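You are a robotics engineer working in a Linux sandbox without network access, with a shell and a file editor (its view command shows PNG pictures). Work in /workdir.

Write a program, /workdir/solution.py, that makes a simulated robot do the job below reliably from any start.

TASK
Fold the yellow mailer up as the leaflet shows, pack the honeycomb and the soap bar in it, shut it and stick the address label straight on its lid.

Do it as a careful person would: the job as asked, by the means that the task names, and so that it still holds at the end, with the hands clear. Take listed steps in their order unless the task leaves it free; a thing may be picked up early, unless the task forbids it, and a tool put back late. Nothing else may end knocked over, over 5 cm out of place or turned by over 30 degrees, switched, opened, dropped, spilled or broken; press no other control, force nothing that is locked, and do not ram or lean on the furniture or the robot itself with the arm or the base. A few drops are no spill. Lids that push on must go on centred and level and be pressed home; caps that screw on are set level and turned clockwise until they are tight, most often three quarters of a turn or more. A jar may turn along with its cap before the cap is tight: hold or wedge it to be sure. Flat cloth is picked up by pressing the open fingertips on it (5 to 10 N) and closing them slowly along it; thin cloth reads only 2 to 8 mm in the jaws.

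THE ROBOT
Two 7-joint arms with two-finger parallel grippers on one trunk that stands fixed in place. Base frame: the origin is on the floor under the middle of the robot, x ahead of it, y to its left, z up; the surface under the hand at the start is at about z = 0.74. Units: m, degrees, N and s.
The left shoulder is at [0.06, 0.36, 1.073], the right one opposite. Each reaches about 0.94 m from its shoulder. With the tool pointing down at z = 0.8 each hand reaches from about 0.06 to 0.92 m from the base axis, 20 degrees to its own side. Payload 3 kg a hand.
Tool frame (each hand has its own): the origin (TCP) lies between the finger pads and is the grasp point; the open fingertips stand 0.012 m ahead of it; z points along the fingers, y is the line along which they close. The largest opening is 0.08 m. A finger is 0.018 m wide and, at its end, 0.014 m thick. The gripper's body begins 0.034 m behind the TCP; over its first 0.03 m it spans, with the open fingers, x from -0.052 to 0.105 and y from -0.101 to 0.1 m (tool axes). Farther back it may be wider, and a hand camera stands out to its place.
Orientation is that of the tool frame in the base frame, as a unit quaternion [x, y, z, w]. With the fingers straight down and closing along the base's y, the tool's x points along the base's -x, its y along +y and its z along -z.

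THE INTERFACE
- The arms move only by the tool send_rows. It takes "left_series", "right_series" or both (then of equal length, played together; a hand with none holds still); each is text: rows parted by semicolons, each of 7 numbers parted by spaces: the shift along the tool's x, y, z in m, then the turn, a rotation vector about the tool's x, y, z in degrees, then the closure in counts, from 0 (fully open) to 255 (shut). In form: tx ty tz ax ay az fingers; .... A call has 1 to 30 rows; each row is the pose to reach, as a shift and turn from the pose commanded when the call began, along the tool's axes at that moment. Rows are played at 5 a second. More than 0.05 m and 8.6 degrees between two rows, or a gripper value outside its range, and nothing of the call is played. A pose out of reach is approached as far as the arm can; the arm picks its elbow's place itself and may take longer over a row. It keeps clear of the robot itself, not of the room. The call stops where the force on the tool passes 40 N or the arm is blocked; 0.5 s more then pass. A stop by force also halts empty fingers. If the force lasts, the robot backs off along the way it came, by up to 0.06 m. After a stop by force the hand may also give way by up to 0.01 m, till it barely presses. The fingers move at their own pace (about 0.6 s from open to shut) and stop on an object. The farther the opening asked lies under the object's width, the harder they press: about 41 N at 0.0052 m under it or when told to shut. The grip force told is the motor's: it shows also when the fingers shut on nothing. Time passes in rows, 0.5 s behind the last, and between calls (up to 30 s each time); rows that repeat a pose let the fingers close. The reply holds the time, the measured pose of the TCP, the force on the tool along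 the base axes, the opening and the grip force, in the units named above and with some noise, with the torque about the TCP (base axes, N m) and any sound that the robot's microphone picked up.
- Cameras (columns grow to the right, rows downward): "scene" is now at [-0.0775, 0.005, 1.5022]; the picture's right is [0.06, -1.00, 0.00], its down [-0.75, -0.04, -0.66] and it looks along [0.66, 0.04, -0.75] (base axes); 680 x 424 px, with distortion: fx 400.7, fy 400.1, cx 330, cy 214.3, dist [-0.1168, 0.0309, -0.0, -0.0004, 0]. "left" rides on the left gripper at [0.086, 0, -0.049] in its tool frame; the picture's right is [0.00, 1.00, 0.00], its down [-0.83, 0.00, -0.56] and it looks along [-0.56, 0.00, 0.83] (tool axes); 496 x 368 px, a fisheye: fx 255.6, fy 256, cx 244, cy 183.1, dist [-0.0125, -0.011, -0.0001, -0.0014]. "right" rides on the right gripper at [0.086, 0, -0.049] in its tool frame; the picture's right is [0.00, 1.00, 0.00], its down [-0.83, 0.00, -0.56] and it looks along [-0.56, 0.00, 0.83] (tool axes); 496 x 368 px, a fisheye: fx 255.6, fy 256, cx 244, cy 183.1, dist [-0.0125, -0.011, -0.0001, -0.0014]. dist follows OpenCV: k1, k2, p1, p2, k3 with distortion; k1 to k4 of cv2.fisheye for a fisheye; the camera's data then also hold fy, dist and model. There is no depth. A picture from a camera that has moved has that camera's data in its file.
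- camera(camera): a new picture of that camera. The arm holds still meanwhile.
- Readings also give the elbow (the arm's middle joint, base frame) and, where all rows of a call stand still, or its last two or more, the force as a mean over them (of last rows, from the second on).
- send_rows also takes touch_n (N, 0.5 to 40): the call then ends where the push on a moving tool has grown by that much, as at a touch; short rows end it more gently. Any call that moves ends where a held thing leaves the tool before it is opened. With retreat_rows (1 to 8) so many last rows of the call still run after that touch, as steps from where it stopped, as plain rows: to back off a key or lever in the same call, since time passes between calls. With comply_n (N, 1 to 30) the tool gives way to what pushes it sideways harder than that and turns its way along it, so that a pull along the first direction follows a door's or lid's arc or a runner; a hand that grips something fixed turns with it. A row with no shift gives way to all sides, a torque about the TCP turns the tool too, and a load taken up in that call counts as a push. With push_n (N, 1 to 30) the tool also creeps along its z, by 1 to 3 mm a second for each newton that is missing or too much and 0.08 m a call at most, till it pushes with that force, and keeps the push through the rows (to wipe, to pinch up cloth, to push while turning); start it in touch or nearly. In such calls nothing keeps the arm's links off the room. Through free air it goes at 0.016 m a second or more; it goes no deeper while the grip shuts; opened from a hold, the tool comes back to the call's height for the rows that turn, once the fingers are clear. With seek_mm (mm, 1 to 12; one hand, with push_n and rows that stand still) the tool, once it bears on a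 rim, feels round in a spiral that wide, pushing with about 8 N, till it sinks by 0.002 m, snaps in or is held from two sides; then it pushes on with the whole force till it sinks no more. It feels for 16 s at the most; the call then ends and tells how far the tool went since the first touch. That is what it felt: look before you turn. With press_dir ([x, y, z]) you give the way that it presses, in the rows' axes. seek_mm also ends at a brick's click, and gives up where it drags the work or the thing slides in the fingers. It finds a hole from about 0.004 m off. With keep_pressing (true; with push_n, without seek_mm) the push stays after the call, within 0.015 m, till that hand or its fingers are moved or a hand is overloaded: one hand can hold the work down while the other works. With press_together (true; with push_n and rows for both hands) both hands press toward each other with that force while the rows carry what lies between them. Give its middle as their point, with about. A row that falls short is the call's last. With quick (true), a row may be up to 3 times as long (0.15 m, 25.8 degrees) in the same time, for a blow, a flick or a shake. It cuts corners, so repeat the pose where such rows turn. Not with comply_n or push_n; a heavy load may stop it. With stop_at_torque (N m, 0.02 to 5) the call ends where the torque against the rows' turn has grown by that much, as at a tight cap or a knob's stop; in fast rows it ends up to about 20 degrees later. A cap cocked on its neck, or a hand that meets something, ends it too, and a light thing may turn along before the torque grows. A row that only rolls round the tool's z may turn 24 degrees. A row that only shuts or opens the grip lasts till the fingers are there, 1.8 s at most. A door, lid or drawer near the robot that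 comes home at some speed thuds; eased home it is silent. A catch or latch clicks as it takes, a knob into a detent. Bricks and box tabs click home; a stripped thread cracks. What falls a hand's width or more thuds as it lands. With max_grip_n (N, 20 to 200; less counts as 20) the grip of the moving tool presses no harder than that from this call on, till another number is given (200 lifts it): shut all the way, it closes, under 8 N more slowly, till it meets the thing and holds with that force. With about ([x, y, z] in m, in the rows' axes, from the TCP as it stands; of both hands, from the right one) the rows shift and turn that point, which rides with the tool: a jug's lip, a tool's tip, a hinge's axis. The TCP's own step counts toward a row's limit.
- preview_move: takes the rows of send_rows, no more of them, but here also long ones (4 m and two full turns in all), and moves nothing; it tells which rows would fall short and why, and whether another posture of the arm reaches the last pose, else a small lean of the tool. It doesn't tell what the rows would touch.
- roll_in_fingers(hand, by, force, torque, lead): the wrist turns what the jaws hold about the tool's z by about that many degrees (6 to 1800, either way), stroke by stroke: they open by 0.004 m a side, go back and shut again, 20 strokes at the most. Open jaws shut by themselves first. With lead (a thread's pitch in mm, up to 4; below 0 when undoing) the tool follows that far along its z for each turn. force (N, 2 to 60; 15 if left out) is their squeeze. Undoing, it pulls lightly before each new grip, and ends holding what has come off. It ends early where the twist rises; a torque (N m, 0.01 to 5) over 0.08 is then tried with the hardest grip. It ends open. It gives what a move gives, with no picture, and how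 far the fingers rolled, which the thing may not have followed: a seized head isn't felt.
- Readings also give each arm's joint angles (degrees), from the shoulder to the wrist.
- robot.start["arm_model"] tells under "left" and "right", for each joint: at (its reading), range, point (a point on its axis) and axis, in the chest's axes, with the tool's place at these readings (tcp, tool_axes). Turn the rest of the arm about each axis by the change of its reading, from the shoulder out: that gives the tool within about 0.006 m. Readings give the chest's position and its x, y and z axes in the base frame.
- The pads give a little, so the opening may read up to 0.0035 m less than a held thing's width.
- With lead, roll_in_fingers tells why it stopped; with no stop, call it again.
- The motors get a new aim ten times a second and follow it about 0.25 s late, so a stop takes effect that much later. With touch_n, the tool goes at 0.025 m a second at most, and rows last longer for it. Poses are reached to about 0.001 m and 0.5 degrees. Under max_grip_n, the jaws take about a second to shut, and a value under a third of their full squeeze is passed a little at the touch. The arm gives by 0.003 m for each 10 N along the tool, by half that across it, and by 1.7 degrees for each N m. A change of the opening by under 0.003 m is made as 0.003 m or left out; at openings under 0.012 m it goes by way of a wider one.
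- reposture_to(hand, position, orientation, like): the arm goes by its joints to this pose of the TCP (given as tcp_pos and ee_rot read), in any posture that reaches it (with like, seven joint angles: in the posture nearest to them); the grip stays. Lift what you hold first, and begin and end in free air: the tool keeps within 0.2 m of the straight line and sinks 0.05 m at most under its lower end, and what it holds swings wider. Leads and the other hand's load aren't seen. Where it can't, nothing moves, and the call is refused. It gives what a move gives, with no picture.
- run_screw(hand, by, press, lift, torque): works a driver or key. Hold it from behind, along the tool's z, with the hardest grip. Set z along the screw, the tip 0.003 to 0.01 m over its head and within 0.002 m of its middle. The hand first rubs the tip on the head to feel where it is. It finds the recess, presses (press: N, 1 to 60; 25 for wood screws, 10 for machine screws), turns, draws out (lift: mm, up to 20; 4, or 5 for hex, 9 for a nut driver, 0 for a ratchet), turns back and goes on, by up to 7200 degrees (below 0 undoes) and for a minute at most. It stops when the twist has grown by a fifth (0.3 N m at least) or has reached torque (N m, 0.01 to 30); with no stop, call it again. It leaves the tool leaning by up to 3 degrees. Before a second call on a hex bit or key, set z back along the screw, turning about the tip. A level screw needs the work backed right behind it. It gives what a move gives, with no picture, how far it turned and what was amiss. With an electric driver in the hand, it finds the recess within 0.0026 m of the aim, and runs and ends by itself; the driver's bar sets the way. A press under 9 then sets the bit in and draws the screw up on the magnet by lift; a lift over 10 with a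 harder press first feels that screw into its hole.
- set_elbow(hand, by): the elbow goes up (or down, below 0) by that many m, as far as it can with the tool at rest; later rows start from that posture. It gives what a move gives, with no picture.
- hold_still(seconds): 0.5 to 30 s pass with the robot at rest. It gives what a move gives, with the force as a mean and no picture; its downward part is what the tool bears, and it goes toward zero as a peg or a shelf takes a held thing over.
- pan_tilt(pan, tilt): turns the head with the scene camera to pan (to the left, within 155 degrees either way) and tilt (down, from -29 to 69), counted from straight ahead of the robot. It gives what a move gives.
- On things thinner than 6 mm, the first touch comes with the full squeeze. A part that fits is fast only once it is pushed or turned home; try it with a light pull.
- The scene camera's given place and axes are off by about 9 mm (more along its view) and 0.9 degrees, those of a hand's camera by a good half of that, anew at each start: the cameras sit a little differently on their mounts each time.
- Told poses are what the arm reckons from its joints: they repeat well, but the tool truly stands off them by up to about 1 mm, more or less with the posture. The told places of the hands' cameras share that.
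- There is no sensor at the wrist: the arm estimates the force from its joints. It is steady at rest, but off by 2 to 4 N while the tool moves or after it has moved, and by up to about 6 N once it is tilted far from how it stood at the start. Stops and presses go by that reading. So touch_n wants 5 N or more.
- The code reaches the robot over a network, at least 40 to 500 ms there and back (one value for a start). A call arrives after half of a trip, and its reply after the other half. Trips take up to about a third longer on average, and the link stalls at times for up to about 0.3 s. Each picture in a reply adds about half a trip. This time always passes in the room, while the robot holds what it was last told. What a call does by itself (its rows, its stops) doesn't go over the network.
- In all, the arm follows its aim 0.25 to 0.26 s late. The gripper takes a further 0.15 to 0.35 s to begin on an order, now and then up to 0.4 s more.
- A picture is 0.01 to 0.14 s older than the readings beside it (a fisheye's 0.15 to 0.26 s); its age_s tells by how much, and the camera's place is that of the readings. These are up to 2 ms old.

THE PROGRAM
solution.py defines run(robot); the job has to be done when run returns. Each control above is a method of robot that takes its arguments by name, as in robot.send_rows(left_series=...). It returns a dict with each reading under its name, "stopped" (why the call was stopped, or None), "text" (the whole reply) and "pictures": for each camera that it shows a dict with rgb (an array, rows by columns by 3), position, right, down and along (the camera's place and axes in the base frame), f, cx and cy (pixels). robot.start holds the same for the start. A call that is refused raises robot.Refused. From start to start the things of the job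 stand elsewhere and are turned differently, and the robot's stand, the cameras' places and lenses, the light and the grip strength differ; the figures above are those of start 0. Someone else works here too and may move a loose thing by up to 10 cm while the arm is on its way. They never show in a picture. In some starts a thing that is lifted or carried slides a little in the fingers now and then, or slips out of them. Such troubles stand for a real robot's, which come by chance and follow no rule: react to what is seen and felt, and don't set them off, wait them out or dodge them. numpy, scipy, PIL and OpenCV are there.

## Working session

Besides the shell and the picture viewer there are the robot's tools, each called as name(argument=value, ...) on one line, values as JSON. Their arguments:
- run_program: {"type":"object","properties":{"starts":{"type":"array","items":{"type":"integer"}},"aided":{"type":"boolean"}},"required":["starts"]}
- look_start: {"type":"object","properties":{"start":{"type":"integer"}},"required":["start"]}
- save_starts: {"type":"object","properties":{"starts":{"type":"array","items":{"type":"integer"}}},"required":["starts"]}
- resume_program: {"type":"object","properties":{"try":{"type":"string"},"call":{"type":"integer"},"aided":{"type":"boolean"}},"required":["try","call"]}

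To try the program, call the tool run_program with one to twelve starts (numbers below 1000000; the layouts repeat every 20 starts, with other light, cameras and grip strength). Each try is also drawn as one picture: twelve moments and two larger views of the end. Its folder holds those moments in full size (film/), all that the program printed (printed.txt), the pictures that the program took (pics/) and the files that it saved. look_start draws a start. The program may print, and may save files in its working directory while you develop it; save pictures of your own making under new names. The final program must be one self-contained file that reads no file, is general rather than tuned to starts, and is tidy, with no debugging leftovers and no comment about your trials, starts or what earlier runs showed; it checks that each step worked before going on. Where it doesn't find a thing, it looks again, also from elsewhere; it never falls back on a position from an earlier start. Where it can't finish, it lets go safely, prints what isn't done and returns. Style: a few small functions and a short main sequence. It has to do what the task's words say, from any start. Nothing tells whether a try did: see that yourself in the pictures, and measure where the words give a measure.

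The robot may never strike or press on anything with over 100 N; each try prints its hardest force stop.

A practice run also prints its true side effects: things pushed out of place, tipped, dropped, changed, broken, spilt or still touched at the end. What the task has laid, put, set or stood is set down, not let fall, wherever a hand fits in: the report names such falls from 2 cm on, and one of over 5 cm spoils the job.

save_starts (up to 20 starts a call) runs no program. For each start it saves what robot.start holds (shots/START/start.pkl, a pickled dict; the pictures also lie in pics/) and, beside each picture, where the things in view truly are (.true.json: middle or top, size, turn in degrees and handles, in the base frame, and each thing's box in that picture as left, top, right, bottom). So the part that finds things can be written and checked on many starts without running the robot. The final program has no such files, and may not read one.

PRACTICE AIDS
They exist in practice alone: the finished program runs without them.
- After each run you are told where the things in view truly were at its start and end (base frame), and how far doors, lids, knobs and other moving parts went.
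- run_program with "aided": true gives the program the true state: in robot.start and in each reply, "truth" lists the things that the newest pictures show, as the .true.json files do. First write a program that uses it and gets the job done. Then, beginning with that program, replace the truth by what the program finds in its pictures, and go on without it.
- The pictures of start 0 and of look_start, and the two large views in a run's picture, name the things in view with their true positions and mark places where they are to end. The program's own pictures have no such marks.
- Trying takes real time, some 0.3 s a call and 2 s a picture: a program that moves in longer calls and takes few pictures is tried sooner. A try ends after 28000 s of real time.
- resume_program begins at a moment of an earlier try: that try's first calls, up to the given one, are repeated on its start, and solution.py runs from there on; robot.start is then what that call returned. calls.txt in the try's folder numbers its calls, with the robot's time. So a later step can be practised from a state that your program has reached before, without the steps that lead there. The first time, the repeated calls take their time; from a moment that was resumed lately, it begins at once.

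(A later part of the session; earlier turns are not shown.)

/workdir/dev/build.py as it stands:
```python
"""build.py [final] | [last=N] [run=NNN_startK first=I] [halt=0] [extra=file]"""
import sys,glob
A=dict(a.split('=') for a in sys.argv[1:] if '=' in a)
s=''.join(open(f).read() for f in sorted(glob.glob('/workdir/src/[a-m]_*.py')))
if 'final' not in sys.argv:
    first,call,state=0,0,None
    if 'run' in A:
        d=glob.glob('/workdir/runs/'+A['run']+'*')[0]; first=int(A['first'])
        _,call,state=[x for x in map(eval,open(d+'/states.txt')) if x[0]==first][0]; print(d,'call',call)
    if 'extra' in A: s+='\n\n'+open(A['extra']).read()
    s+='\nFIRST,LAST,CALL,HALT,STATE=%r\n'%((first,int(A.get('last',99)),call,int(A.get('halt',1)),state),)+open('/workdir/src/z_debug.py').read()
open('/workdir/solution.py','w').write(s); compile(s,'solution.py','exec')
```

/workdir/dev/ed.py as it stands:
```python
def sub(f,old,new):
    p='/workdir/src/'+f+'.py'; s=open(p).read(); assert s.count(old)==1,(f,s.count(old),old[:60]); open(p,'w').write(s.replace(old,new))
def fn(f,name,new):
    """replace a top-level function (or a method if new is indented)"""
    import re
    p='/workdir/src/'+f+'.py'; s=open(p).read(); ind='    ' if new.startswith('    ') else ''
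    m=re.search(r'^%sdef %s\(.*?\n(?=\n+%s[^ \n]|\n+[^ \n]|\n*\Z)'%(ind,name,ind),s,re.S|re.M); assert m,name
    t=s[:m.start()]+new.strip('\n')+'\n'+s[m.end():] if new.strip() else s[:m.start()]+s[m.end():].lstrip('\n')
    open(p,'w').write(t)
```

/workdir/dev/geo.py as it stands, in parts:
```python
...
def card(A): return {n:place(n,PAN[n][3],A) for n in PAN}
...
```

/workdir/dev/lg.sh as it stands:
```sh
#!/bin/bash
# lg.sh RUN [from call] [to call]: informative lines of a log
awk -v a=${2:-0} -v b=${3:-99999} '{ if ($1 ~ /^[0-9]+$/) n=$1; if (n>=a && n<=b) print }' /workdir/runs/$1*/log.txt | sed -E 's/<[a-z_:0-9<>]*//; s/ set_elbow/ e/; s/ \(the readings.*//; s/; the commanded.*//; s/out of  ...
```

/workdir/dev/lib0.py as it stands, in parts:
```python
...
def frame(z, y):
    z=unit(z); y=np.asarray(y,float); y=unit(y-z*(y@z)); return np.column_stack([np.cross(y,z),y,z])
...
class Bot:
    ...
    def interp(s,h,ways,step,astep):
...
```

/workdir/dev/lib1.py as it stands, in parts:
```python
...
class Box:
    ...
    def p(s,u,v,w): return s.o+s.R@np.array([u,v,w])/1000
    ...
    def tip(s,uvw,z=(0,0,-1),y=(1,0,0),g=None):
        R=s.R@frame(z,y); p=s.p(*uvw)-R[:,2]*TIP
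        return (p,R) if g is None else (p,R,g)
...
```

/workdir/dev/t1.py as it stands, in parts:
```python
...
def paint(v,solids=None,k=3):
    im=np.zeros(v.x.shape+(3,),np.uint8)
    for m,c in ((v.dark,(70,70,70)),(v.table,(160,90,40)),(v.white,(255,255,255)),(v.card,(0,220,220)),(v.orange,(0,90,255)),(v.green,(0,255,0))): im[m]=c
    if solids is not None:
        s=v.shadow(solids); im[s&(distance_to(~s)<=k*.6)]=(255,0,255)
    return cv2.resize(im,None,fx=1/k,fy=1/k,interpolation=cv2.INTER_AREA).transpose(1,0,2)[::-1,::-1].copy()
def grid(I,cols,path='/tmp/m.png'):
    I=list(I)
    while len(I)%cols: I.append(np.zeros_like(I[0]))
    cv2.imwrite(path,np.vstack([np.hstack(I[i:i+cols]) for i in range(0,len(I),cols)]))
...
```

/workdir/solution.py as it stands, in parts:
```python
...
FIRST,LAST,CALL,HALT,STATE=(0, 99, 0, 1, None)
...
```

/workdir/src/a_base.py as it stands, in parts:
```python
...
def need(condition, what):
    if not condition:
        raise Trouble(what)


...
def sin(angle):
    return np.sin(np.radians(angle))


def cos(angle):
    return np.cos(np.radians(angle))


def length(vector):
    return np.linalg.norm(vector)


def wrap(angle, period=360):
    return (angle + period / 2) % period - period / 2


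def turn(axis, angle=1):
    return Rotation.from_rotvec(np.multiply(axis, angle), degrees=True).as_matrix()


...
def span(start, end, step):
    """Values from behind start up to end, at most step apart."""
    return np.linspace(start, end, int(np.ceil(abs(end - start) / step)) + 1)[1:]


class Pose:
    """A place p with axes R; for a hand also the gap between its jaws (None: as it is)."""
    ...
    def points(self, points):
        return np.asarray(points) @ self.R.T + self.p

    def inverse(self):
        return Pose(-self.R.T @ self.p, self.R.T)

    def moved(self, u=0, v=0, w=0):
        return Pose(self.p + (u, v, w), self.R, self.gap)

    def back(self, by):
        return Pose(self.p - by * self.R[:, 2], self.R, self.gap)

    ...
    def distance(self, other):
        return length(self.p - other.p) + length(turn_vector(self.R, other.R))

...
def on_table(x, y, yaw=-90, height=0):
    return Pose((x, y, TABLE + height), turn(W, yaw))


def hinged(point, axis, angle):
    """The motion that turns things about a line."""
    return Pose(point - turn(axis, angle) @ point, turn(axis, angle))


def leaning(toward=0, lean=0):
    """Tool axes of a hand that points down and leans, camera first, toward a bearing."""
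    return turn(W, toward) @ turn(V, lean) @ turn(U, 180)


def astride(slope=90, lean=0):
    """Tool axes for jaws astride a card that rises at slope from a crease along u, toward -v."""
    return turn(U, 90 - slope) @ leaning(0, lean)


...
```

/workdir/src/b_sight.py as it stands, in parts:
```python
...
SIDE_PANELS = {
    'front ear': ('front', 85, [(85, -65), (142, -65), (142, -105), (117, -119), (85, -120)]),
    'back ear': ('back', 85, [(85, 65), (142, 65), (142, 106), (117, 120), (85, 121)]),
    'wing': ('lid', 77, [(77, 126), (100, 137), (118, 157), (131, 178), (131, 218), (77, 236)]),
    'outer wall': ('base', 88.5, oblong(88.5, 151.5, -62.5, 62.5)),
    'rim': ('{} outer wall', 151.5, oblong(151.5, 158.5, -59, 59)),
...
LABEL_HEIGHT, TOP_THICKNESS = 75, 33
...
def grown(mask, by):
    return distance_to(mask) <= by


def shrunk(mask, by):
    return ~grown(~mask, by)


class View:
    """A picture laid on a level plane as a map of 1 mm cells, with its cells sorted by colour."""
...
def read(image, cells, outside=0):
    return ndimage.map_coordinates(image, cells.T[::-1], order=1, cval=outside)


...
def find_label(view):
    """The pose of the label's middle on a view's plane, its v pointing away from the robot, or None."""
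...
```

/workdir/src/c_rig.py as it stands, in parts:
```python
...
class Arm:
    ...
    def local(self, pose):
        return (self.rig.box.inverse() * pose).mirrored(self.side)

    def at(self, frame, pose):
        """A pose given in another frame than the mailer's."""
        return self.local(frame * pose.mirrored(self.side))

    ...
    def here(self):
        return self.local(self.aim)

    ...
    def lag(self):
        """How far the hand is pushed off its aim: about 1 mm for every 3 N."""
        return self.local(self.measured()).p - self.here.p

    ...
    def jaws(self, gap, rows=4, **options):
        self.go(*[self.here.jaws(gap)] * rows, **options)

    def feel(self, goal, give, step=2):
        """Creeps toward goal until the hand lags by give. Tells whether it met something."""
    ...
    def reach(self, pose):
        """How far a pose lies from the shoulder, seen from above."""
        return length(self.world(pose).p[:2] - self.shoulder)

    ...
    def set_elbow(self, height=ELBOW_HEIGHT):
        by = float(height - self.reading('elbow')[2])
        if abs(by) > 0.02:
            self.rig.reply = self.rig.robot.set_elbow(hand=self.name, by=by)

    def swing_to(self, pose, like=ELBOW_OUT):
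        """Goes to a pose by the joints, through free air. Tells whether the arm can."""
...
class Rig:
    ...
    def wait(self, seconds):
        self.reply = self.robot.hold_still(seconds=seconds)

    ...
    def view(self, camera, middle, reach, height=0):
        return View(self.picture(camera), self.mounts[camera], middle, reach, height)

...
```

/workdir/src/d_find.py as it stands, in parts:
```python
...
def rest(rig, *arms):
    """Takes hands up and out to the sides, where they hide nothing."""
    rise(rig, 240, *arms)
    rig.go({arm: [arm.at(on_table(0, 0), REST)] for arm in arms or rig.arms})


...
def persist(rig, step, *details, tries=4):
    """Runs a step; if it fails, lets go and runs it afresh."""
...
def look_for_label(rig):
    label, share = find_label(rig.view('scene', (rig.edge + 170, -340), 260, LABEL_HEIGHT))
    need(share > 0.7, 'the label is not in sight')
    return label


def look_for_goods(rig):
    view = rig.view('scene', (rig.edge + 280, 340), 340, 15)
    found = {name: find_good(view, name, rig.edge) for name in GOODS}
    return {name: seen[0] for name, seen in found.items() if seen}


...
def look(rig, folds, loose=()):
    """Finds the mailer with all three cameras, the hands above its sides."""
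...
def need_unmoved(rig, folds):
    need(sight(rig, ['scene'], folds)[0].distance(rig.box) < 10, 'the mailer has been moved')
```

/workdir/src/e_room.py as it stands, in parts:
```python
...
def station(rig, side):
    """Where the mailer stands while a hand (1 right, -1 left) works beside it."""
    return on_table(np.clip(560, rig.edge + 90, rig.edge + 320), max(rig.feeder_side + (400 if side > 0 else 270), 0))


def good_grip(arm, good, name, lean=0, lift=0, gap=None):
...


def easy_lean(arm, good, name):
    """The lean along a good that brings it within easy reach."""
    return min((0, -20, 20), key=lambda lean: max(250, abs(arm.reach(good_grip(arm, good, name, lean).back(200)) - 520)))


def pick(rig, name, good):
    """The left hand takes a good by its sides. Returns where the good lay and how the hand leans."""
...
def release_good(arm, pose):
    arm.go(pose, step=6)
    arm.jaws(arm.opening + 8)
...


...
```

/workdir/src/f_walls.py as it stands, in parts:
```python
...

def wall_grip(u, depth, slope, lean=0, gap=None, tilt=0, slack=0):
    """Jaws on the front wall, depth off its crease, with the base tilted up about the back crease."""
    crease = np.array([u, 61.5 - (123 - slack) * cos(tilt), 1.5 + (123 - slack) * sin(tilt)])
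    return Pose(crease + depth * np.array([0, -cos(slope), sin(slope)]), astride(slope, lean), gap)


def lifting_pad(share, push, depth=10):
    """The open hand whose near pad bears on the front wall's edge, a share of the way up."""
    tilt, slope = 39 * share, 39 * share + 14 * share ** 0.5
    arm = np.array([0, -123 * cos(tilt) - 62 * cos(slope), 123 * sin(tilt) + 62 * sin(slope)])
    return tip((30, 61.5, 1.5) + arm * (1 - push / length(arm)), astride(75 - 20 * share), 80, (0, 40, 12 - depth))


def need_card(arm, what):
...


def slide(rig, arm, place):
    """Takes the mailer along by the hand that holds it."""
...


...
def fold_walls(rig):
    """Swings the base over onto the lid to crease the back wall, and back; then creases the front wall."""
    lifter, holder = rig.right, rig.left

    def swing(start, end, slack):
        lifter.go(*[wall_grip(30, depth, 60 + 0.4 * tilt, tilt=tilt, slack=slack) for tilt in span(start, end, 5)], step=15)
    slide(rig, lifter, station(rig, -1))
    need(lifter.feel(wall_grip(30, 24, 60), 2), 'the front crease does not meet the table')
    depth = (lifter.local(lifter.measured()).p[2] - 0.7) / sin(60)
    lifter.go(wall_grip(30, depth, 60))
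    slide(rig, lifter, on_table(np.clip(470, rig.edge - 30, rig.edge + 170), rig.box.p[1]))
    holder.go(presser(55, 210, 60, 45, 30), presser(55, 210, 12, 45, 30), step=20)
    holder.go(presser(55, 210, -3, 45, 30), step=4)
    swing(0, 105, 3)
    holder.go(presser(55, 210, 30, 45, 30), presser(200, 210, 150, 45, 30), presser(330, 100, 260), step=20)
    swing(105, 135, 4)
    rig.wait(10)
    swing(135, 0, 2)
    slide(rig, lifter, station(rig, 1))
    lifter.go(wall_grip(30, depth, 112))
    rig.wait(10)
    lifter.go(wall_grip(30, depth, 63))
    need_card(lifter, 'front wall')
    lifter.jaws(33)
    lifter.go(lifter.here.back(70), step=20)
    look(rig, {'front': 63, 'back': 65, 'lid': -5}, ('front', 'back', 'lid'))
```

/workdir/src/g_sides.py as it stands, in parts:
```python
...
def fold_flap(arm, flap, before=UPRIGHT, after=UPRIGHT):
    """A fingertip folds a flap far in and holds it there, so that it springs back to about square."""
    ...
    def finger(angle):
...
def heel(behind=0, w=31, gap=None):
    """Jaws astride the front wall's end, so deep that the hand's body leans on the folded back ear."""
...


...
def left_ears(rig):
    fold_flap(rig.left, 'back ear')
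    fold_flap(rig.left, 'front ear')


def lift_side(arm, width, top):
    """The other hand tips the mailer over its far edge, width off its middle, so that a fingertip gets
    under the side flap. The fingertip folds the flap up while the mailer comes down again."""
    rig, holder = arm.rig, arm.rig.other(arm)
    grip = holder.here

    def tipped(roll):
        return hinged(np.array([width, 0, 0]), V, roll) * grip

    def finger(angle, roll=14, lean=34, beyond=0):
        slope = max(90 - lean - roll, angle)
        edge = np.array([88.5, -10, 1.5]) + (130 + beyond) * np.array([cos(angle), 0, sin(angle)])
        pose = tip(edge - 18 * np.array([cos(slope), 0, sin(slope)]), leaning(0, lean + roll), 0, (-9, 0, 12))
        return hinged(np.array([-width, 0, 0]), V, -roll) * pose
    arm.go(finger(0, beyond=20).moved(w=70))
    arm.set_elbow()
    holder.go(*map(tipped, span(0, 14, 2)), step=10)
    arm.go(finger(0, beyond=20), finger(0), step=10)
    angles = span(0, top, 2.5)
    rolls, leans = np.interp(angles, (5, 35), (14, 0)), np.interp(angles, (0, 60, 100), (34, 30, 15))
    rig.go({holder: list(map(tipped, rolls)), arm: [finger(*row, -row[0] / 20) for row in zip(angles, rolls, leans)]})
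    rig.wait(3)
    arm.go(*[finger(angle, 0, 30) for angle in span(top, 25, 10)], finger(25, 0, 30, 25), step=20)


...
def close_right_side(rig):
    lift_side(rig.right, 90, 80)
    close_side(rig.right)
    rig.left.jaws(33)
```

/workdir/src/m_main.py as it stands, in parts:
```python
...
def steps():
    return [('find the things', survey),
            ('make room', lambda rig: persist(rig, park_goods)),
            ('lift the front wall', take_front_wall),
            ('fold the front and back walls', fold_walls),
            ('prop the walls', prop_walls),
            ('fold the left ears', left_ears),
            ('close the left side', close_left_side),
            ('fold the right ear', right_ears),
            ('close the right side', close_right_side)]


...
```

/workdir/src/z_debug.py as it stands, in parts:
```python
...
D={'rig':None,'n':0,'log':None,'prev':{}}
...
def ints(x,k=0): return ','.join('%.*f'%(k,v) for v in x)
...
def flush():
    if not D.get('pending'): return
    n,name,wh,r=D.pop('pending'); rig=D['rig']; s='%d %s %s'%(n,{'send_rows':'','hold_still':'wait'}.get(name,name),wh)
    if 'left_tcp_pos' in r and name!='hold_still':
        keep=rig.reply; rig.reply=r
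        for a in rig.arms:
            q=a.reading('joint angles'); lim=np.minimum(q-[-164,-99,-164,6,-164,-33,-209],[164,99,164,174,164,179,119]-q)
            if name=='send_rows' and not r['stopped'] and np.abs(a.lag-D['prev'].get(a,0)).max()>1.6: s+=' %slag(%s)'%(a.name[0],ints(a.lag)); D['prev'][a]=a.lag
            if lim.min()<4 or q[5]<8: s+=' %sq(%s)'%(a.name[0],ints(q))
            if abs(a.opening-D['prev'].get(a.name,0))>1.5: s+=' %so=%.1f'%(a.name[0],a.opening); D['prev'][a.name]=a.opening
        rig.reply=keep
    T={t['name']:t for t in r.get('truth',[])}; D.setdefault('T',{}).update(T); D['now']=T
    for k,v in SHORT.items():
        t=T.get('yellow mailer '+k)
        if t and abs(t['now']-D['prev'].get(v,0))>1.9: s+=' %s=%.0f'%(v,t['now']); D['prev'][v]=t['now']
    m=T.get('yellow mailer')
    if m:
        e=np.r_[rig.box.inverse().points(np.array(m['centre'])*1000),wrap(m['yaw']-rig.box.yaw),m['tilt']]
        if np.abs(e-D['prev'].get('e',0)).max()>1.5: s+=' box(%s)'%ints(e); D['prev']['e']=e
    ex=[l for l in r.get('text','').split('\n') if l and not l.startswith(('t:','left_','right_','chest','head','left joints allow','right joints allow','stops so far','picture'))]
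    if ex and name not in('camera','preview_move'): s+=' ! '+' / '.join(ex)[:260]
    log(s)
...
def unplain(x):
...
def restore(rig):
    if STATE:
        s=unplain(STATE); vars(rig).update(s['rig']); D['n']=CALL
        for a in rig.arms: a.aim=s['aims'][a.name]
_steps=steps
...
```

```bash
cd /workdir && python3 - <<'E'
exec(open('/workdir/dev/ed.py').read())
sub('a_base','''def leaning(toward''','''def rising(slope):
    """The direction of a card that rises at slope from a crease along u, toward -v."""
    return np.array([0, -cos(slope), sin(slope)])


def leaning(toward''')
sub('a_base','''    """Tool axes for jaws astride a card that rises at slope from a crease along u, toward -v."""''','''    """Tool axes for jaws astride a rising card."""''')
fn('f_walls','wall_grip','''def wall_grip(u, depth, slope, lean=0, gap=None, tilt=0, slack=0):
    """Jaws on the front wall, depth off its crease, with the base tilted up about the back crease."""
    return Pose((u, 61.5, 1.5) + (123 - slack) * rising(tilt) + depth * rising(slope), astride(slope, lean), gap)
''')
sub('f_walls','''    tilt, slope = 39 * share, 39 * share + 14 * share ** 0.5
    arm = np.array([0, -123 * cos(tilt) - 62 * cos(slope), 123 * sin(tilt) + 62 * sin(slope)])
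''','''    arm = 123 * rising(39 * share) + 62 * rising(39 * share + 14 * share ** 0.5)
''')
sub('e_room',"max(250, abs(arm.reach(good_grip(arm, good, name, lean).back(200)) - 520))","max(225, abs(arm.reach(good_grip(arm, good, name, lean).back(200)) - 545))")
sub('f_walls',"look(rig, {'front': 63, 'back': 65, 'lid': -5}, ('front', 'back', 'lid'))","look(rig, {'front': 63, 'back': 65, 'lid': 0}, ('back', 'lid'))")
sub('g_sides','''    fold_flap(rig.left, 'front ear')
''','''    rig.right.go(hinged(np.array([0, -61.5, 1.5]), U, 6) * heel(), step=3)
    fold_flap(rig.left, 'front ear', {'front': 87}, {'front': 87})
    rig.right.go(heel(), step=3)
''')
sub('g_sides',"    arm.go(finger(0, beyond=20), finger(0), step=10)\n","    arm.go(finger(0, beyond=25).moved(w=-35), finger(0, beyond=-5).moved(w=-35), finger(0), step=10)\n")
sub('g_sides',"arm.go(finger(0, beyond=20).moved(w=70))","arm.go(finger(0, beyond=25).moved(w=70))")
sub('g_sides','''    rig.left.jaws(33)
''','''    slide(rig, rig.left, station(rig, -1))
    rig.left.jaws(33)
''')
sub('m_main',"('close the right side', close_right_side)]","""('close the right side', close_right_side),
            ('pack the honeycomb', lambda rig: persist(rig, pack, 'honeycomb')),
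            ('pack the soap bar', lambda rig: persist(rig, pack, 'soap bar')),
            ('fold the wings', fold_wings),
            ('shut the lid', shut_lid),
            ('stick the label on', stick_label)]""")
E
cat > src/h_lid.py <<'E'
# ---------------------------------------------------------------- packing and shutting

TRAY = {'front': 90, 'back': 88, 'lid': -12, **{f'{side} {panel}': 90 for side in ('left', 'right') for panel in SIDE_PANELS if panel != 'wing'}}
PLACES = {'honeycomb': (-25, 22), 'soap bar': (29, 25.5)}  # u, and how low the fingertips get
HINGE = np.array([0, 62.5, 64])
# The open hand that shuts the lid: the lid's slope, how far along it the rear fingertip lies, the jaws' slope and gap.
LID_WAY = [(112, 108, 105, 80), (95, 108, 102, 80), (75, 100, 102, 80), (50, 90, 102, 80), (50, 90, 103, 59), (46, 90, 89, 51),
           (42, 90, 78, 43.5), (36, 90, 66, 36), (28, 90, 58, 36), (21, 90, 52, 37), (20, 92, 75, 44), (17, 92, 85, 60),
           (10, 92, 90, 70), (4, 92, 90, 70), (0, 92, 90, 70), (-1.5, 92, 90, 70)]


def pack(rig, name):
    arm, (u, depth) = rig.left, PLACES[name]

    def carrier(u, v, w):
        return tip((-u, v, w), leaning(-90))
    look(rig, TRAY, ['lid'])
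    rest(rig)
    good = look_for_goods(rig).get(name)
    need(good, f'the {name} is not in sight')
    good, lean = pick(rig, name, good)
    arm.go(good_grip(arm, good, name, lean, 28), carrier(-230, -20, 40), step=20)
    need_unmoved(rig, TRAY)
    arm.go(carrier(-200, -20, 88), carrier(u, -20, 88), carrier(u, 5, 88), step=20)
    arm.go(carrier(u, 5, depth + 4), touch_n=12)
    release_good(arm, carrier(u, 5, depth))
    arm.go(carrier(u, -20, 130), carrier(-200, -20, 130))


def tuck_grip(u, lean, slope=98, bend=0, press=0, gap=None):
    """Jaws on the tuck flap, which is bent forward from a lid at slope."""
    return Pose(HINGE + u * U + (120 - press) * rising(slope) + 40 * rising(slope - bend), astride(slope - bend, lean), gap)


def hold_tuck(arm, u, lean):
    """Grips the tuck flap from above and presses the mailer on the table with it."""
    above = tuck_grip(u, lean, gap=80).moved(0, 8, 60)
    arm.go(above.moved(130, -30), above)
    arm.set_elbow()
    arm.go(tuck_grip(u, lean), step=15)
    for gap in (60, 42, 30, 17, 8):
        arm.jaws(gap, 1)
    arm.jaws(0)
    need_card(arm, 'tuck flap')
    arm.go(tuck_grip(u, lean, press=2))


def fold_wings(rig):
    lid = {'back': 89, 'lid': -7}
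    look(rig, TRAY, ['lid'])
    hold_tuck(rig.left, 35, 15)
    fold_flap(rig.right, 'wing', lid, lid)
    rig.left.jaws(48)
    rig.left.go(rig.left.here.moved(0, 7, 50), rig.left.here.moved(170, -23, 50))
    hold_tuck(rig.right, 10, 10)
    fold_flap(rig.left, 'wing', lid, lid)


def lid_hand(lid, along, slope, gap):
    return tip(HINGE + along * rising(lid) + 1.5 * rising(lid + 90), astride(slope), gap, (0, -gap / 2, 12))


def shut_lid(rig):
    """The left hand presses on the rim; the right creases the tuck flap, steers it in and presses the lid down."""
    left, right = rig.arms

    def bend_tuck(start, end):
        right.go(*[tuck_grip(10, 10, np.interp(bend, (0, 65, 120), (98, 105, 130)), bend, 1) for bend in span(start, end, 10)], step=10)
    left.go(tip((152, 0, 130), leaning(0, 40)), tip((92, 0, 72), leaning(0, 40)), step=20)
    left.set_elbow()
    need(left.feel(tip((92, 0, 52), leaning(0, 40)), 3.5), 'the rim is not under the fingertip')
    right.low_elbow = False
    bend_tuck(0, 120)
    rig.wait(6)
    bend_tuck(120, 70)
    right.jaws(33)
    right.go(right.here.moved(*45 * rising(35)))
    right.low_elbow = True
    right.go(right.here.moved(w=90), lid_hand(*LID_WAY[0]).moved(0, -10, 70))
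    right.set_elbow()
    for row in LID_WAY:
        right.go(*[lid_hand(*row)] * 3, step=12 if row[3] == 80 else 4, harmless=('short by', 'left the tool'))
        need(row[0] < 8 or length(right.lag) < 5, 'the lid is caught on its way down')
    rig.wait(5)
    right.go(lid_hand(20, 92, 90, 70), step=5)
    left.go(left.here.back(60), step=15)


E
cat > src/i_label.py <<'E'
# ---------------------------------------------------------------- the label

ON_LID = Pose((14, 2, 65))
LABEL_POSTURE = [-20, 40, 40, 150, -90, 90, -100]


def label_grip(slope=45, gap=None, out=20):
    """Jaws on the label's near left corner, in the label's frame."""
    return tip((-35, -16.7, 0) + out * rising(slope), turn(U, 90 - slope) @ leaning(180, 10), gap)


def stick_label(rig):
    arm, holder = rig.right, rig.left
    look(rig, {**TRAY, 'lid': 91, 'tuck': 90, 'left wing': 90, 'right wing': 90})
    rest(rig)
    label, lid = look_for_label(rig), rig.box * ON_LID

    def go(frame, *poses, **options):
        arm.go(*[arm.local(frame * pose) for pose in poses], **options)
    need(arm.swing_to(arm.local(label * label_grip().moved(0, -30, 130)), LABEL_POSTURE), 'the label is out of reach')
    label, share = find_label(rig.view(arm.name, label.p, 170, LABEL_HEIGHT))
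    go(label, label_grip(gap=26).moved(0, -33, -14), label_grip().moved(0, -20, -14), step=20)
    go(label, label_grip().moved(0, -3, -14), label_grip(), step=6)
    arm.jaws(0, 5)
    go(label, *map(label_grip, span(45, 90, 5)), *[label_grip(90).moved(w=8)] * 2, step=4)
    need(arm.lag[2] > -3, 'the label does not come off its feeder')
    go(label, label_grip(80).moved(0, 10, 40), label_grip(80).moved(0, 30, 110), step=15)
    go(lid, label_grip(80).moved(0, 56, 110), label_grip(80).moved(0, 56, 75), step=20)
    go(lid, *[label_grip(45 + angle * 35 / 81).moved(*66.7 * (V + rising(angle))) for angle in span(86, 0, 5)], step=6)
    holder.go(*[holder.local(lid * tip(spot, leaning(120, 35), 0)) for spot in ((-155, 83, 80), (-5, 33, 60), (-5, 33, 12))], step=25)
    holder.feel(holder.here.moved(w=-22), 3.5)
    arm.jaws(12)
    go(lid, label_grip(out=45), step=3)
    go(lid, label_grip().moved(0, -60, 100))
    rest(rig, arm)
    for u, v in ((0, 0), (-35, 0), (-35, -35), (0, -35), (35, -35), (35, 0), (35, 35), (0, 35), (-35, 35)):
        spot = holder.at(lid, tip((-u, v, 0), leaning()))
        holder.go(holder.here.moved(w=20), spot.moved(w=20), spot.moved(w=5), step=15)
        holder.go(*[spot.moved(w=-3)] * 2, step=2)
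    rest(rig)


E
python3 - <<'E'
exec(open('/workdir/dev/ed.py').read())
s=open('/workdir/dev/build.py').read()
s=s.replace("""        d=glob.glob('/workdir/runs/'+A['run']+'*')[0]; first=int(A['first'])
        _,call,state=[x for x in map(eval,open(d+'/states.txt')) if x[0]==first][0]; print(d,'call',call)
""","""        first=int(A['first']); state=[]
        for d in [glob.glob('/workdir/runs/'+r)[0] for r in A['run'].split(',')]:
            x=[x for x in map(eval,open(d+'/states.txt')) if x[0]==first][0]; print(d,'call',x[1]); state.append(x[1:])
""")
open('/workdir/dev/build.py','w').write(s)
sub('z_debug',"""        s=unplain(STATE); vars(rig).update(s['rig']); D['n']=CALL
""","""        D['n'],s=min(((n,unplain(s)) for n,s in STATE),key=lambda x:sum(a.aim.distance(x[1]['aims'][a.name]) for a in rig.arms)); vars(rig).update(s['rig'])
        for a in rig.arms: a.low_elbow=True
""")
sub('z_debug',"    ex=[l for l in r.get('text'","""    for k in ('honeycomb','soap bar','address label','label feeder'):
        t=T.get(k)
        if t:
            c=np.r_[np.array(t['centre'])*1000,t['yaw'],t['tilt']]
            if np.abs(c-D['prev'].setdefault(k,c)).max()>2.5:
                D['prev'][k]=c; B=on_table(m['centre'][0]*1000,m['centre'][1]*1000,m['yaw']) if m else rig.box
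                s+=' %s(%s)'%(k[:5],ints([*B.inverse().points(c[:3]),wrap(c[3]-B.yaw),c[4]]))
    ex=[l for l in r.get('text'""")
E
python3 dev/build.py
```

```text
(no output)
```

run_program(starts=[0,1,3], aided=true)

```text
start 0: the program ran to its end; ended at 489 s after 279 calls; force stops 0; side effects: hp box front is still touched; hp box right front ear is still touched; hp box left dust is still touched; hp box left inner is still touched; hp box right back ear is still touched; hp box left roll is still touched; picture: runs/076_start0/film.png
truly, at the start (base frame, m): yellow mailer middle [0.515, 0.03, 0.741], turned -97.0 degrees; honeycomb middle [0.651, 0.3, 0.75], turned 115.0 degrees; yellow mailer inside top [0.519, 0.029, 0.743], turned -97.0 degrees; soap bar middle [0.652, 0.439, 0.749], turned 99.0 degrees; address label middle [0.5, -0.268, 0.815], turned -104.0 degrees; yellow mailer left inner wall middle [0.539, 0.218, 0.741], turned to 0.0 degrees (shut 90.0, open 0.0); yellow mailer left wall top middle [0.535, 0.184, 0.741], turned to 0.0 degrees (shut 90.0, open 0.0); yellow mailer left outer wall middle [0.53, 0.149, 0.741], turned to 0.0 degrees (shut 90.0, open 0.0); yellow mailer right front ear middle [0.409, -0.069, 0.741], turned to -0.0 degrees (shut 90.0, open 0.0); yellow mailer left front ear middle [0.438, 0.153, 0.741], turned to -0.0 degrees (shut 90.0, open 0.0); yellow mailer right outer wall middle [0.499, -0.089, 0.741], turned to 0.0 degrees (shut 90.0, open 0.0); yellow mailer front wall middle [0.423, 0.042, 0.741], turned to 0.0 degrees (shut 90.0, open 0.0); yellow mailer left back ear middle [0.62, 0.13, 0.741], turned to 0.0 degrees (shut 90.0, open 0.0); yellow mailer right wall top middle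 [0.494, -0.124, 0.741], turned to 0.0 degrees (shut 90.0, open 0.0); yellow mailer right inner wall middle [0.49, -0.158, 0.741], turned to 0.0 degrees (shut 90.0, open 0.0); yellow mailer right back ear middle [0.591, -0.093, 0.741], turned to 0.0 degrees (shut 90.0, open 0.0)
truly, at the end (base frame, m): yellow mailer middle [0.562, 0.075, 0.742], turned -90.0 degrees; honeycomb middle [0.602, 0.477, 0.75], turned -179.0 degrees; yellow mailer inside top [0.566, 0.075, 0.744], turned -90.0 degrees; soap bar middle [0.481, 0.477, 0.749], turned -180.0 degrees; address label middle [0.5, -0.268, 0.815], turned -104.0 degrees; yellow mailer left outer wall middle [0.562, 0.164, 0.774], turned to 90.2 degrees (shut 90.0, open 0.0); yellow mailer left inner wall middle [0.562, 0.153, 0.777], turned to 106.2 degrees (shut 90.0, open 0.0); yellow mailer right front ear middle [0.501, -0.037, 0.773], turned to -2.4 degrees (shut 90.0, open 0.0); yellow mailer left front ear middle [0.529, 0.16, 0.772], turned to 89.8 degrees (shut 90.0, open 0.0); yellow mailer left wall top middle [0.563, 0.16, 0.807], turned to 65.2 degrees (shut 90.0, open 0.0); yellow mailer left back ear middle [0.6, 0.16, 0.775], turned to 89.9 degrees (shut 90.0, open 0.0); yellow mailer right outer wall middle [0.563, -0.045, 0.742], turned to 0.7 degrees (shut 90.0, open 0.0); yellow mailer front wall middle [0.502, 0.075, 0.774], turned to 91.4 degrees (shut 90.0, open 0.0); yellow mailer right wall top middle [0.563, -0.079, 0.743], turned to 1.2 degrees (shut 90.0, open 0.0); yellow mailer right back ear middle [0.603, -0.019, 0.775], turned to 70.0 degrees (shut 90.0, open 0.0); yellow mailer back wall middle [0.628, 0.076, 0.773], turned to 82.8 degrees (shut 90.0, open 0.0)
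truly, parts that move: yellow mailer left inner wall turns from 90 (shut) to 0 (open) degrees: 0 at the start, 0 to 122.9 on the way, 106.2 at the end; yellow mailer left wall top turns from 90 (shut) to 0 (open) degrees: 0 at the start, 0 to 65.6 on the way, 65.2 at the end; yellow mailer left outer wall turns from 90 (shut) to 0 (open) degrees: 0 at the start, 0 to 90.8 on the way, 90.2 at the end; yellow mailer right front ear turns from 90 (shut) to 0 (open) degrees: -0 at the start, -4.2 to 5.8 on the way, -2.4 at the end; yellow mailer left front ear turns from 90 (shut) to 0 (open) degrees: -0 at the start, -0 to 149.5 on the way, 89.8 at the end; yellow mailer right outer wall turns from 90 (shut) to 0 (open) degrees: 0 at the start, -0.1 to 2.4 on the way, 0.7 at the end; yellow mailer front wall turns from 90 (shut) to 0 (open) degrees: 0 at the start, -20.8 to 111.5 on the way, 91.4 at the end; yellow mailer left back ear turns from 90 (shut) to 0 (open) degrees: 0 at the start, 0 to 122.1 on the way, 89.9 at the end
step 6 call 279 the tabs of the side wall do not click home

start 1: the program ran to its end; ended at 579 s after 330 calls; force stops 0; side effects: hp box front is still touched; hp box right front ear is still touched; hp box right back ear is still touched; picture: runs/076_start1/film.png
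truly, at the start (base frame, m): yellow mailer middle [0.741, 0.043, 0.741], turned 73.0 degrees; honeycomb middle [0.585, 0.31, 0.75], turned -69.0 degrees; yellow mailer inside top [0.737, 0.044, 0.743], turned 73.0 degrees; soap bar middle [0.689, 0.407, 0.749], turned 11.0 degrees; address label middle [0.682, -0.403, 0.815], turned -54.0 degrees; yellow mailer right lid wing middle [0.593, 0.194, 0.741], turned to 0.0 degrees (shut 90.0, open 0.0); yellow mailer right back ear middle [0.686, 0.178, 0.741], turned to 0.0 degrees (shut 90.0, open 0.0); yellow mailer left inner wall middle [0.685, -0.137, 0.741], turned to 0.0 degrees (shut 90.0, open 0.0); yellow mailer left wall top middle [0.695, -0.105, 0.741], turned to 0.0 degrees (shut 90.0, open 0.0); yellow mailer left outer wall middle [0.706, -0.071, 0.741], turned to 0.0 degrees (shut 90.0, open 0.0); yellow mailer tuck flap middle [0.481, 0.123, 0.741], turned to -0.0 degrees (shut 90.0, open 0.0); yellow mailer lid middle [0.565, 0.098, 0.741], turned to -0.0 degrees (shut 90.0, open 0.0); yellow mailer left back ear middle [0.62, -0.037, 0.741], turned to 0.0 degrees (shut 90.0, open 0.0); yellow mailer left front ear middle [0.796, -0.091, 0.741], turned to -0.0 degrees (shut 90.0, open 0.0); yellow mailer right inner wall middle [0.797, 0.224, 0.741], turned to 0.0 degrees (shut 90.0, open 0.0); yellow mailer right wall top middle [0.787, 0.191, 0.741], turned to 0.0 degrees (shut 90.0, open 0.0)
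truly, at the end (base frame, m): yellow mailer middle [0.612, -0.001, 0.743], turned -89.0 degrees; honeycomb middle [0.582, 0.379, 0.75], turned 0.0 degrees; yellow mailer inside top [0.616, -0.001, 0.744], turned -89.0 degrees; soap bar middle [0.689, 0.407, 0.749], turned 11.0 degrees; address label middle [0.682, -0.403, 0.815], turned -54.0 degrees; yellow mailer left front ear middle [0.578, 0.086, 0.773], turned to 85.5 degrees (shut 90.0, open 0.0); yellow mailer right front ear middle [0.553, -0.114, 0.774], turned to -0.1 degrees (shut 90.0, open 0.0); yellow mailer left back ear middle [0.656, 0.087, 0.779], turned to 85.3 degrees (shut 90.0, open 0.0); yellow mailer left outer wall middle [0.611, 0.119, 0.745], turned to 3.6 degrees (shut 90.0, open 0.0); yellow mailer left wall top middle [0.611, 0.154, 0.747], turned to -0.6 degrees (shut 90.0, open 0.0); yellow mailer front wall middle [0.552, -0.001, 0.775], turned to 90.6 degrees (shut 90.0, open 0.0); yellow mailer right outer wall middle [0.613, -0.121, 0.743], turned to 0.7 degrees (shut 90.0, open 0.0); yellow mailer right wall top middle [0.614, -0.155, 0.744], turned to 1.2 degrees (shut 90.0, open 0.0); yellow mailer right back ear middle [0.658, -0.09, 0.779], turned to 80.4 degrees (shut 90.0, open 0.0); yellow mailer left inner wall middle [0.61, 0.188, 0.748], turned to -0.3 degrees (shut 90.0, open 0.0); yellow mailer back wall middle [0.684, 0.0, 0.772], turned to 72.7 degrees (shut 90.0, open 0.0)
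truly, parts that move: yellow mailer right lid wing turns from 90 (shut) to 0 (open) degrees: 0 at the start, 0 to 0.1 on the way, 0.1 at the end; yellow mailer right back ear turns from 90 (shut) to 0 (open) degrees: 0 at the start, 0 to 135.8 on the way, 80.4 at the end; yellow mailer left inner wall turns from 90 (shut) to 0 (open) degrees: 0 at the start, -0.3 to 7.8 on the way, -0.3 at the end; yellow mailer left wall top turns from 90 (shut) to 0 (open) degrees: 0 at the start, -0.6 to 8.6 on the way, -0.6 at the end; yellow mailer left outer wall turns from 90 (shut) to 0 (open) degrees: 0 at the start, 0 to 17 on the way, 3.6 at the end; yellow mailer tuck flap turns from 90 (shut) to 0 (open) degrees: -0 at the start, -0 to 1.3 on the way, 1.2 at the end; yellow mailer lid turns from 90 (shut) to 0 (open) degrees: -0 at the start, -2.1 to 17.8 on the way, -2.1 at the end; yellow mailer left back ear turns from 90 (shut) to 0 (open) degrees: 0 at the start, 0 to 145.7 on the way, 85.3 at the end
step 6 call 330 the tabs of the side wall do not click home

start 3: the program ran to its end; ended at 162 s after 107 calls; force stops 0; side effects: none; picture: runs/076_start3/film.png
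truly, at the start (base frame, m): yellow mailer middle [0.463, 0.006, 0.741], turned 155.0 degrees; honeycomb middle [0.333, 0.35, 0.75], turned -176.0 degrees; yellow mailer inside top [0.461, 0.002, 0.743], turned 155.0 degrees; soap bar middle [0.503, 0.334, 0.749], turned 92.0 degrees; address label middle [0.457, -0.348, 0.815], turned -68.0 degrees; yellow mailer left back ear middle [0.527, -0.124, 0.741], turned to 0.0 degrees (shut 90.0, open 0.0); yellow mailer left inner wall middle [0.635, -0.073, 0.741], turned to 0.0 degrees (shut 90.0, open 0.0); yellow mailer left wall top middle [0.604, -0.059, 0.741], turned to 0.0 degrees (shut 90.0, open 0.0); yellow mailer left outer wall middle [0.572, -0.044, 0.741], turned to 0.0 degrees (shut 90.0, open 0.0); yellow mailer left lid wing middle [0.477, -0.204, 0.741], turned to 0.0 degrees (shut 90.0, open 0.0); yellow mailer front wall middle [0.502, 0.09, 0.741], turned to 0.0 degrees (shut 90.0, open 0.0); label feeder middle [0.488, -0.335, 0.777], turned -68.0 degrees; yellow mailer right front ear middle [0.4, 0.136, 0.741], turned to -0.0 degrees (shut 90.0, open 0.0); yellow mailer left front ear middle [0.604, 0.042, 0.741], turned to -0.0 degrees (shut 90.0, open 0.0); yellow mailer back wall middle [0.424, -0.079, 0.741], turned to -0.0 degrees (shut 90.0, open 0.0); yellow mailer lid middle [0.386, -0.161, 0.741], turned to -0.0 degrees (shut 90.0, open 0.0)
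truly, at the end (base frame, m): yellow mailer middle [0.463, 0.006, 0.741], turned 155.0 degrees; honeycomb middle [0.423, 0.418, 0.75], turned -180.0 degrees; yellow mailer inside top [0.461, 0.002, 0.743], turned 155.0 degrees; soap bar middle [0.543, 0.419, 0.749], turned -179.0 degrees; address label middle [0.457, -0.348, 0.815], turned -68.0 degrees; label feeder middle [0.488, -0.335, 0.777], turned -68.0 degrees; yellow mailer tuck flap middle [0.349, -0.241, 0.741], turned to -0.0 degrees (shut 90.0, open 0.0)
truly, parts that move: yellow mailer left back ear turns from 90 (shut) to 0 (open) degrees: 0 at the start, 0 to 0 on the way, 0 at the end; yellow mailer left inner wall turns from 90 (shut) to 0 (open) degrees: 0 at the start, 0 to 0 on the way, 0 at the end; yellow mailer left wall top turns from 90 (shut) to 0 (open) degrees: 0 at the start, 0 to 0 on the way, 0 at the end; yellow mailer left outer wall turns from 90 (shut) to 0 (open) degrees: 0 at the start, 0 to 0 on the way, 0 at the end; yellow mailer left lid wing turns from 90 (shut) to 0 (open) degrees: 0 at the start, 0 to 0 on the way, 0 at the end; yellow mailer front wall turns from 90 (shut) to 0 (open) degrees: 0 at the start, 0 to 0 on the way, 0 at the end; yellow mailer right front ear turns from 90 (shut) to 0 (open) degrees: -0 at the start, -0 to -0 on the way, -0 at the end; yellow mailer left front ear turns from 90 (shut) to 0 (open) degrees: -0 at the start, -0 to -0 on the way, -0 at the end
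step 1 call 107 a good is not in sight
```

```bash
cd /workdir; for s in 0 1 3; do echo == $s; grep -E "STEP|TROUBLE|!" runs/076_start$s/log.txt | cut -c1-200; done
```

```text
== 0
STEP 0 0 t0 real0
STEP 1 46 t66 real65
STEP 2 81 t124 real124
STEP 3 125 t190 real221
STEP 4 167 t274 real396
STEP 5 197 t339 real556
STEP 6 221 t392 real701
250  close_side:943 lo=33.6 lfe=90 lbe=89 Lt=36 Li=103 ! stopped in row 7 (left hand): the held thing left the tool; the commanded pose is now the measured one
TROUBLE the tabs of the side wall do not click home close_side:953
== 1
STEP 0 0 t0 real0
STEP 1 46 t70 real69
STEP 2 65 t101 real99
STEP 3 167 t260 real338
STEP 4 205 t346 real513
STEP 5 236 t413 real664
STEP 6 259 t468 real786
TROUBLE the tabs of the side wall do not click home close_side:953
== 3
STEP 0 0 t0 real0
9 set_elbow calibrate:564 lq(-25,98,116,133,-78,115,88) ! left hand out of reach, approached as far as the arm can: row 1
STEP 1 47 t69 real68
TROUBLE a good is not in sight park_goods:690
TROUBLE a good is not in sight park_goods:690
TROUBLE a good is not in sight park_goods:690
TROUBLE a good is not in sight park_goods:690
```

```bash
cd /workdir && NOQ=1 dev/lg.sh 076_start0 160 262 | cut -c1-120;  NOQ=1 dev/lg.sh 076_start1 199 280 | cut -c1-120; grep good runs/076_start3/log.txt | grep -v "^[0-9]" | tail -5
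```

```text
  sight 3 563.8,203.3,-90.4 err -0.2,-0.7 -0.4 67,6 share 0.93
STEP 4 167 t274 real396
168  grip_front_wall:860 lo=35.9 box(-1,0,1,0,0)
171  grip_front_wall:863 lo=2.7
172  fold_flap:852 ro=0.0
173  fold_flap:854 F=64 B=74 rbe=58 box(-1,1,4,0,1)
175  fold_flap:854 B=71 rbe=83
177  fold_flap:854 B=65 rbe=104 box(-2,2,2,0,0)
178  fold_flap:854 F=62 B=54 rbe=131
180  fold_flap:856 B=64 rbe=76
189  prop_walls:879 ro=76.9 F=83
191  prop_walls:879 F=90
193  prop_walls:881 rlag(1,3,2) B=66
194  prop_walls:882 rlag(1,6,3) B=92 rbe=70 box(-4,3,2,1,0)
195  prop_walls:883 ro=3.2 F=92 rfe=-4 rbe=72
196  prop_walls:885 lo=33.0 B=90
197  prop_walls:886 lid=8
STEP 5 197 t339 real556
198  fold_flap:852 lo=0.0
200  fold_flap:854 llag(2,1,1) F=94 rfe=-2 lbe=62 rbe=76 Ro=2 lw=33 box(-2,5,5,-1,2)
201 e fold_flap:854 lw=36
202  fold_flap:854 lbe=84 rbe=80 lw=65 box(-1,8,5,-2,2)
203 e fold_flap:854 rfe=0
204  fold_flap:854 llag(-1,-1,1) lbe=101 rbe=85 lw=81 box(-0,11,6,-4,2)
206  fold_flap:854 rlag(1,9,5) B=86 rfe=2 lbe=122 rbe=93 lw=95 box(3,16,6,-6,2)
208  fold_flap:856 llag(-1,1,2) rlag(2,6,4) rfe=6 lbe=71 lw=55 box(3,12,4,-5,2)
209 e fold_flap:856 rbe=91
212  left_ears:891 rlag(0,5,3) F=90 rfe=-0 rbe=76 box(-4,3,4,0,2)
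214  fold_flap:852 B=76
216  fold_flap:854 lfe=150
217 e fold_flap:854 lfe=147 box(-4,1,3,0,1)
219  fold_flap:856 lfe=86
221  left_ears:893 rlag(0,3,5) F=92 box(-4,2,5,0,2)
STEP 6 221 t392 real701
226  lift_side:912 rlag(0,4,2) rbe=74 Rt=7 Ri=2 box(-0,1,32,1,12)
228  lift_side:913 Lo=7 Lt=3 Li=3
230  lift_side:916 rlag(1,4,5) lfe=88 rfe=-2 lbe=78 Lo=56 Lt=8 Li=7 Rt=1 box(-3,3,3,1,1)
232 e lift_side:916 Lt=6
233  lift_side:916 lbe=88 Lo=84 Li=4 lw=77
236  lift_side:918 lbe=73 Lo=45 Lt=1 Li=1
238  close_side:940 lo=59.4
244  close_side:941 lbe=94 Lo=90 Lt=44 Li=13 lw=68
246  close_side:943 llag(1,2,5) lo=55.2 lfe=96 lbe=98 Lt=60 Li=22 lw=101
248  close_side:943 lo=46.4 lfe=105 lbe=96 Lt=50 Li=66 lw=112
249 e close_side:943 lfe=96
250  close_side:943 lo=33.6 lfe=90 lbe=89 Lt=36 Li=103 ! stopped in row 7 (left hand): the held thing left the tool
251  close_side:943 Li=108
252  close_side:943 llag(-0,0,6) lo=24.8 rlag(2,4,3) B=78 rbe=71 Lt=41 Li=115
253  close_side:943 lo=13.9 Lt=50 Li=122
254  close_side:946 lo=12.0
255  close_side:947 llag(1,0,5) lo=8.8 B=81 Lt=57
257  close_side:948 llag(1,0,8)
258  close_side:948 box(-2,3,1,0,0)
259  close_side:949 llag(2,-0,10) lo=19.9 Lt=53 Li=118
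260  close_side:952 llag(1,-0,1) Lt=56 Li=116
262  close_side:946 llag(1,-0,3)
  sight 3 613.0,104.4,-90.8 err 0.0,1.4 -0.8 65,5 share 0.92
STEP 4 205 t346 real513
206  grip_front_wall:860 lo=36.0 box(1,0,1,1,0)
209  grip_front_wall:863 lo=2.9
210  fold_flap:852 ro=0.0
211  fold_flap:854 F=67 B=77 rbe=61 box(1,-1,6,-0,4)
213  fold_flap:854 B=74 rbe=88
214 e fold_flap:854 box(1,-1,4,-0,2)
215  fold_flap:854 F=63 B=69 rbe=109 box(1,0,2,-0,0)
217  fold_flap:854 B=59 rbe=136
219  fold_flap:856 B=62 rbe=80
228  prop_walls:879 ro=76.8 F=83
230  prop_walls:879 F=90
233  prop_walls:882 rlag(-2,2,5) B=91
234  prop_walls:883 ro=3.8
235  prop_walls:885 lo=33.1 F=93
STEP 5 236 t413 real664
237  fold_flap:852 lo=0.0
239  fold_flap:854 lbe=62
241  fold_flap:854 lbe=87
243  fold_flap:854 lbe=111
245  fold_flap:854 rlag(-3,4,6) lbe=146 rbe=83 lid=-2 box(1,3,3,0,1)
247  fold_flap:856 lbe=86
251  left_ears:891 F=89 rbe=80 box(1,1,2,0,0)
252  fold_flap:852 B=76
254  fold_flap:854 lfe=144
257  fold_flap:856 lfe=86
259  left_ears:893 F=92
STEP 6 259 t468 real786
262  lift_side:912 rlag(-2,2,4) rbe=75 Ro=2 Rt=4 box(5,-2,25,1,9)
264  lift_side:913 F=90 Lo=17 Lt=8 Li=7 Rt=1 box(9,-3,12,1,6)
266  lift_side:916 rlag(-2,3,8) rbe=81 Lo=4 Lt=-1 Li=-0 box(2,2,3,0,1)
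272  lift_side:918 B=72
274  close_side:940 lo=60.0
  good soap bar None
TROUBLE a good is not in sight park_goods:690
  good honeycomb ('424,416,0', 'err 0.5,-2.5 0.2', 0.91)
  good soap bar None
TROUBLE a good is not in sight park_goods:690
```

```bash
cd /workdir
cat > dev/pic.py <<'E'
__name__='x'; exec(open('/workdir/dev/t1.py').read())
def load(f):
    j=json.load(open(f[:-4]+'.json')); j['rgb']=cv2.imread(f)[...,::-1].copy(); j.setdefault('f',j.get('fx')); return j
def state(run,i=-1):
    def un(x):
        if isinstance(x,tuple) and x[:1]==('P',): return Pose(x[1],np.array(x[2]),x[3])
        return {k:un(v) for k,v in x.items()} if isinstance(x,dict) else x
    return un([eval(l) for l in open(glob.glob('/workdir/runs/%s*/states.txt'%run)[0])][i][2])['rig']
def pics(run,cam='*'): return sorted(glob.glob('/workdir/runs/%s*/pics/*_%s.png'%(run,cam)))
E
ls runs/076_start3/pics | tail -4; python3 - <<'E'
exec(open('/workdir/dev/pic.py').read())
S=state('076_start3'); f=pics('076_start3','scene')[-1]; p=load(f); print({k:v for k,v in p.items() if k!='rgb'})
v=View(p,S['mounts']['scene'],(S['edge']+280,340),340,15); print(cv2.blur(np.float32(grown(shrunk(v.green,2),2)),(41,41)).max(),cv2.blur(np.float32(v.green),(41,41)).max())
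a=cv2.resize(cv2.imread(f)[130:330,80:280],(454,454),interpolation=cv2.INTER_CUBIC); grid([a,cv2.resize(paint(v,None,1.5),(454,454))],2)
E
```

```text
120_scene.json
120_scene.png
129_scene.json
129_scene.png
{'position': [-0.0809, -0.0, 1.4974], 'right': [-0.0003, -1.0, 0.0], 'down': [-0.7876, 0.0003, -0.6161], 'along': [0.6161, -0.0002, -0.7876], 'f': 382.0, 'cx': 330.0, 'cy': 214.3, 'fy': 381.5, 'dist': [-0.1168, 0.0309, -0.0, -0.0004, 0], 'model': 'radial', 'age_s': 0.048}
0.07733492 0.08625818
```

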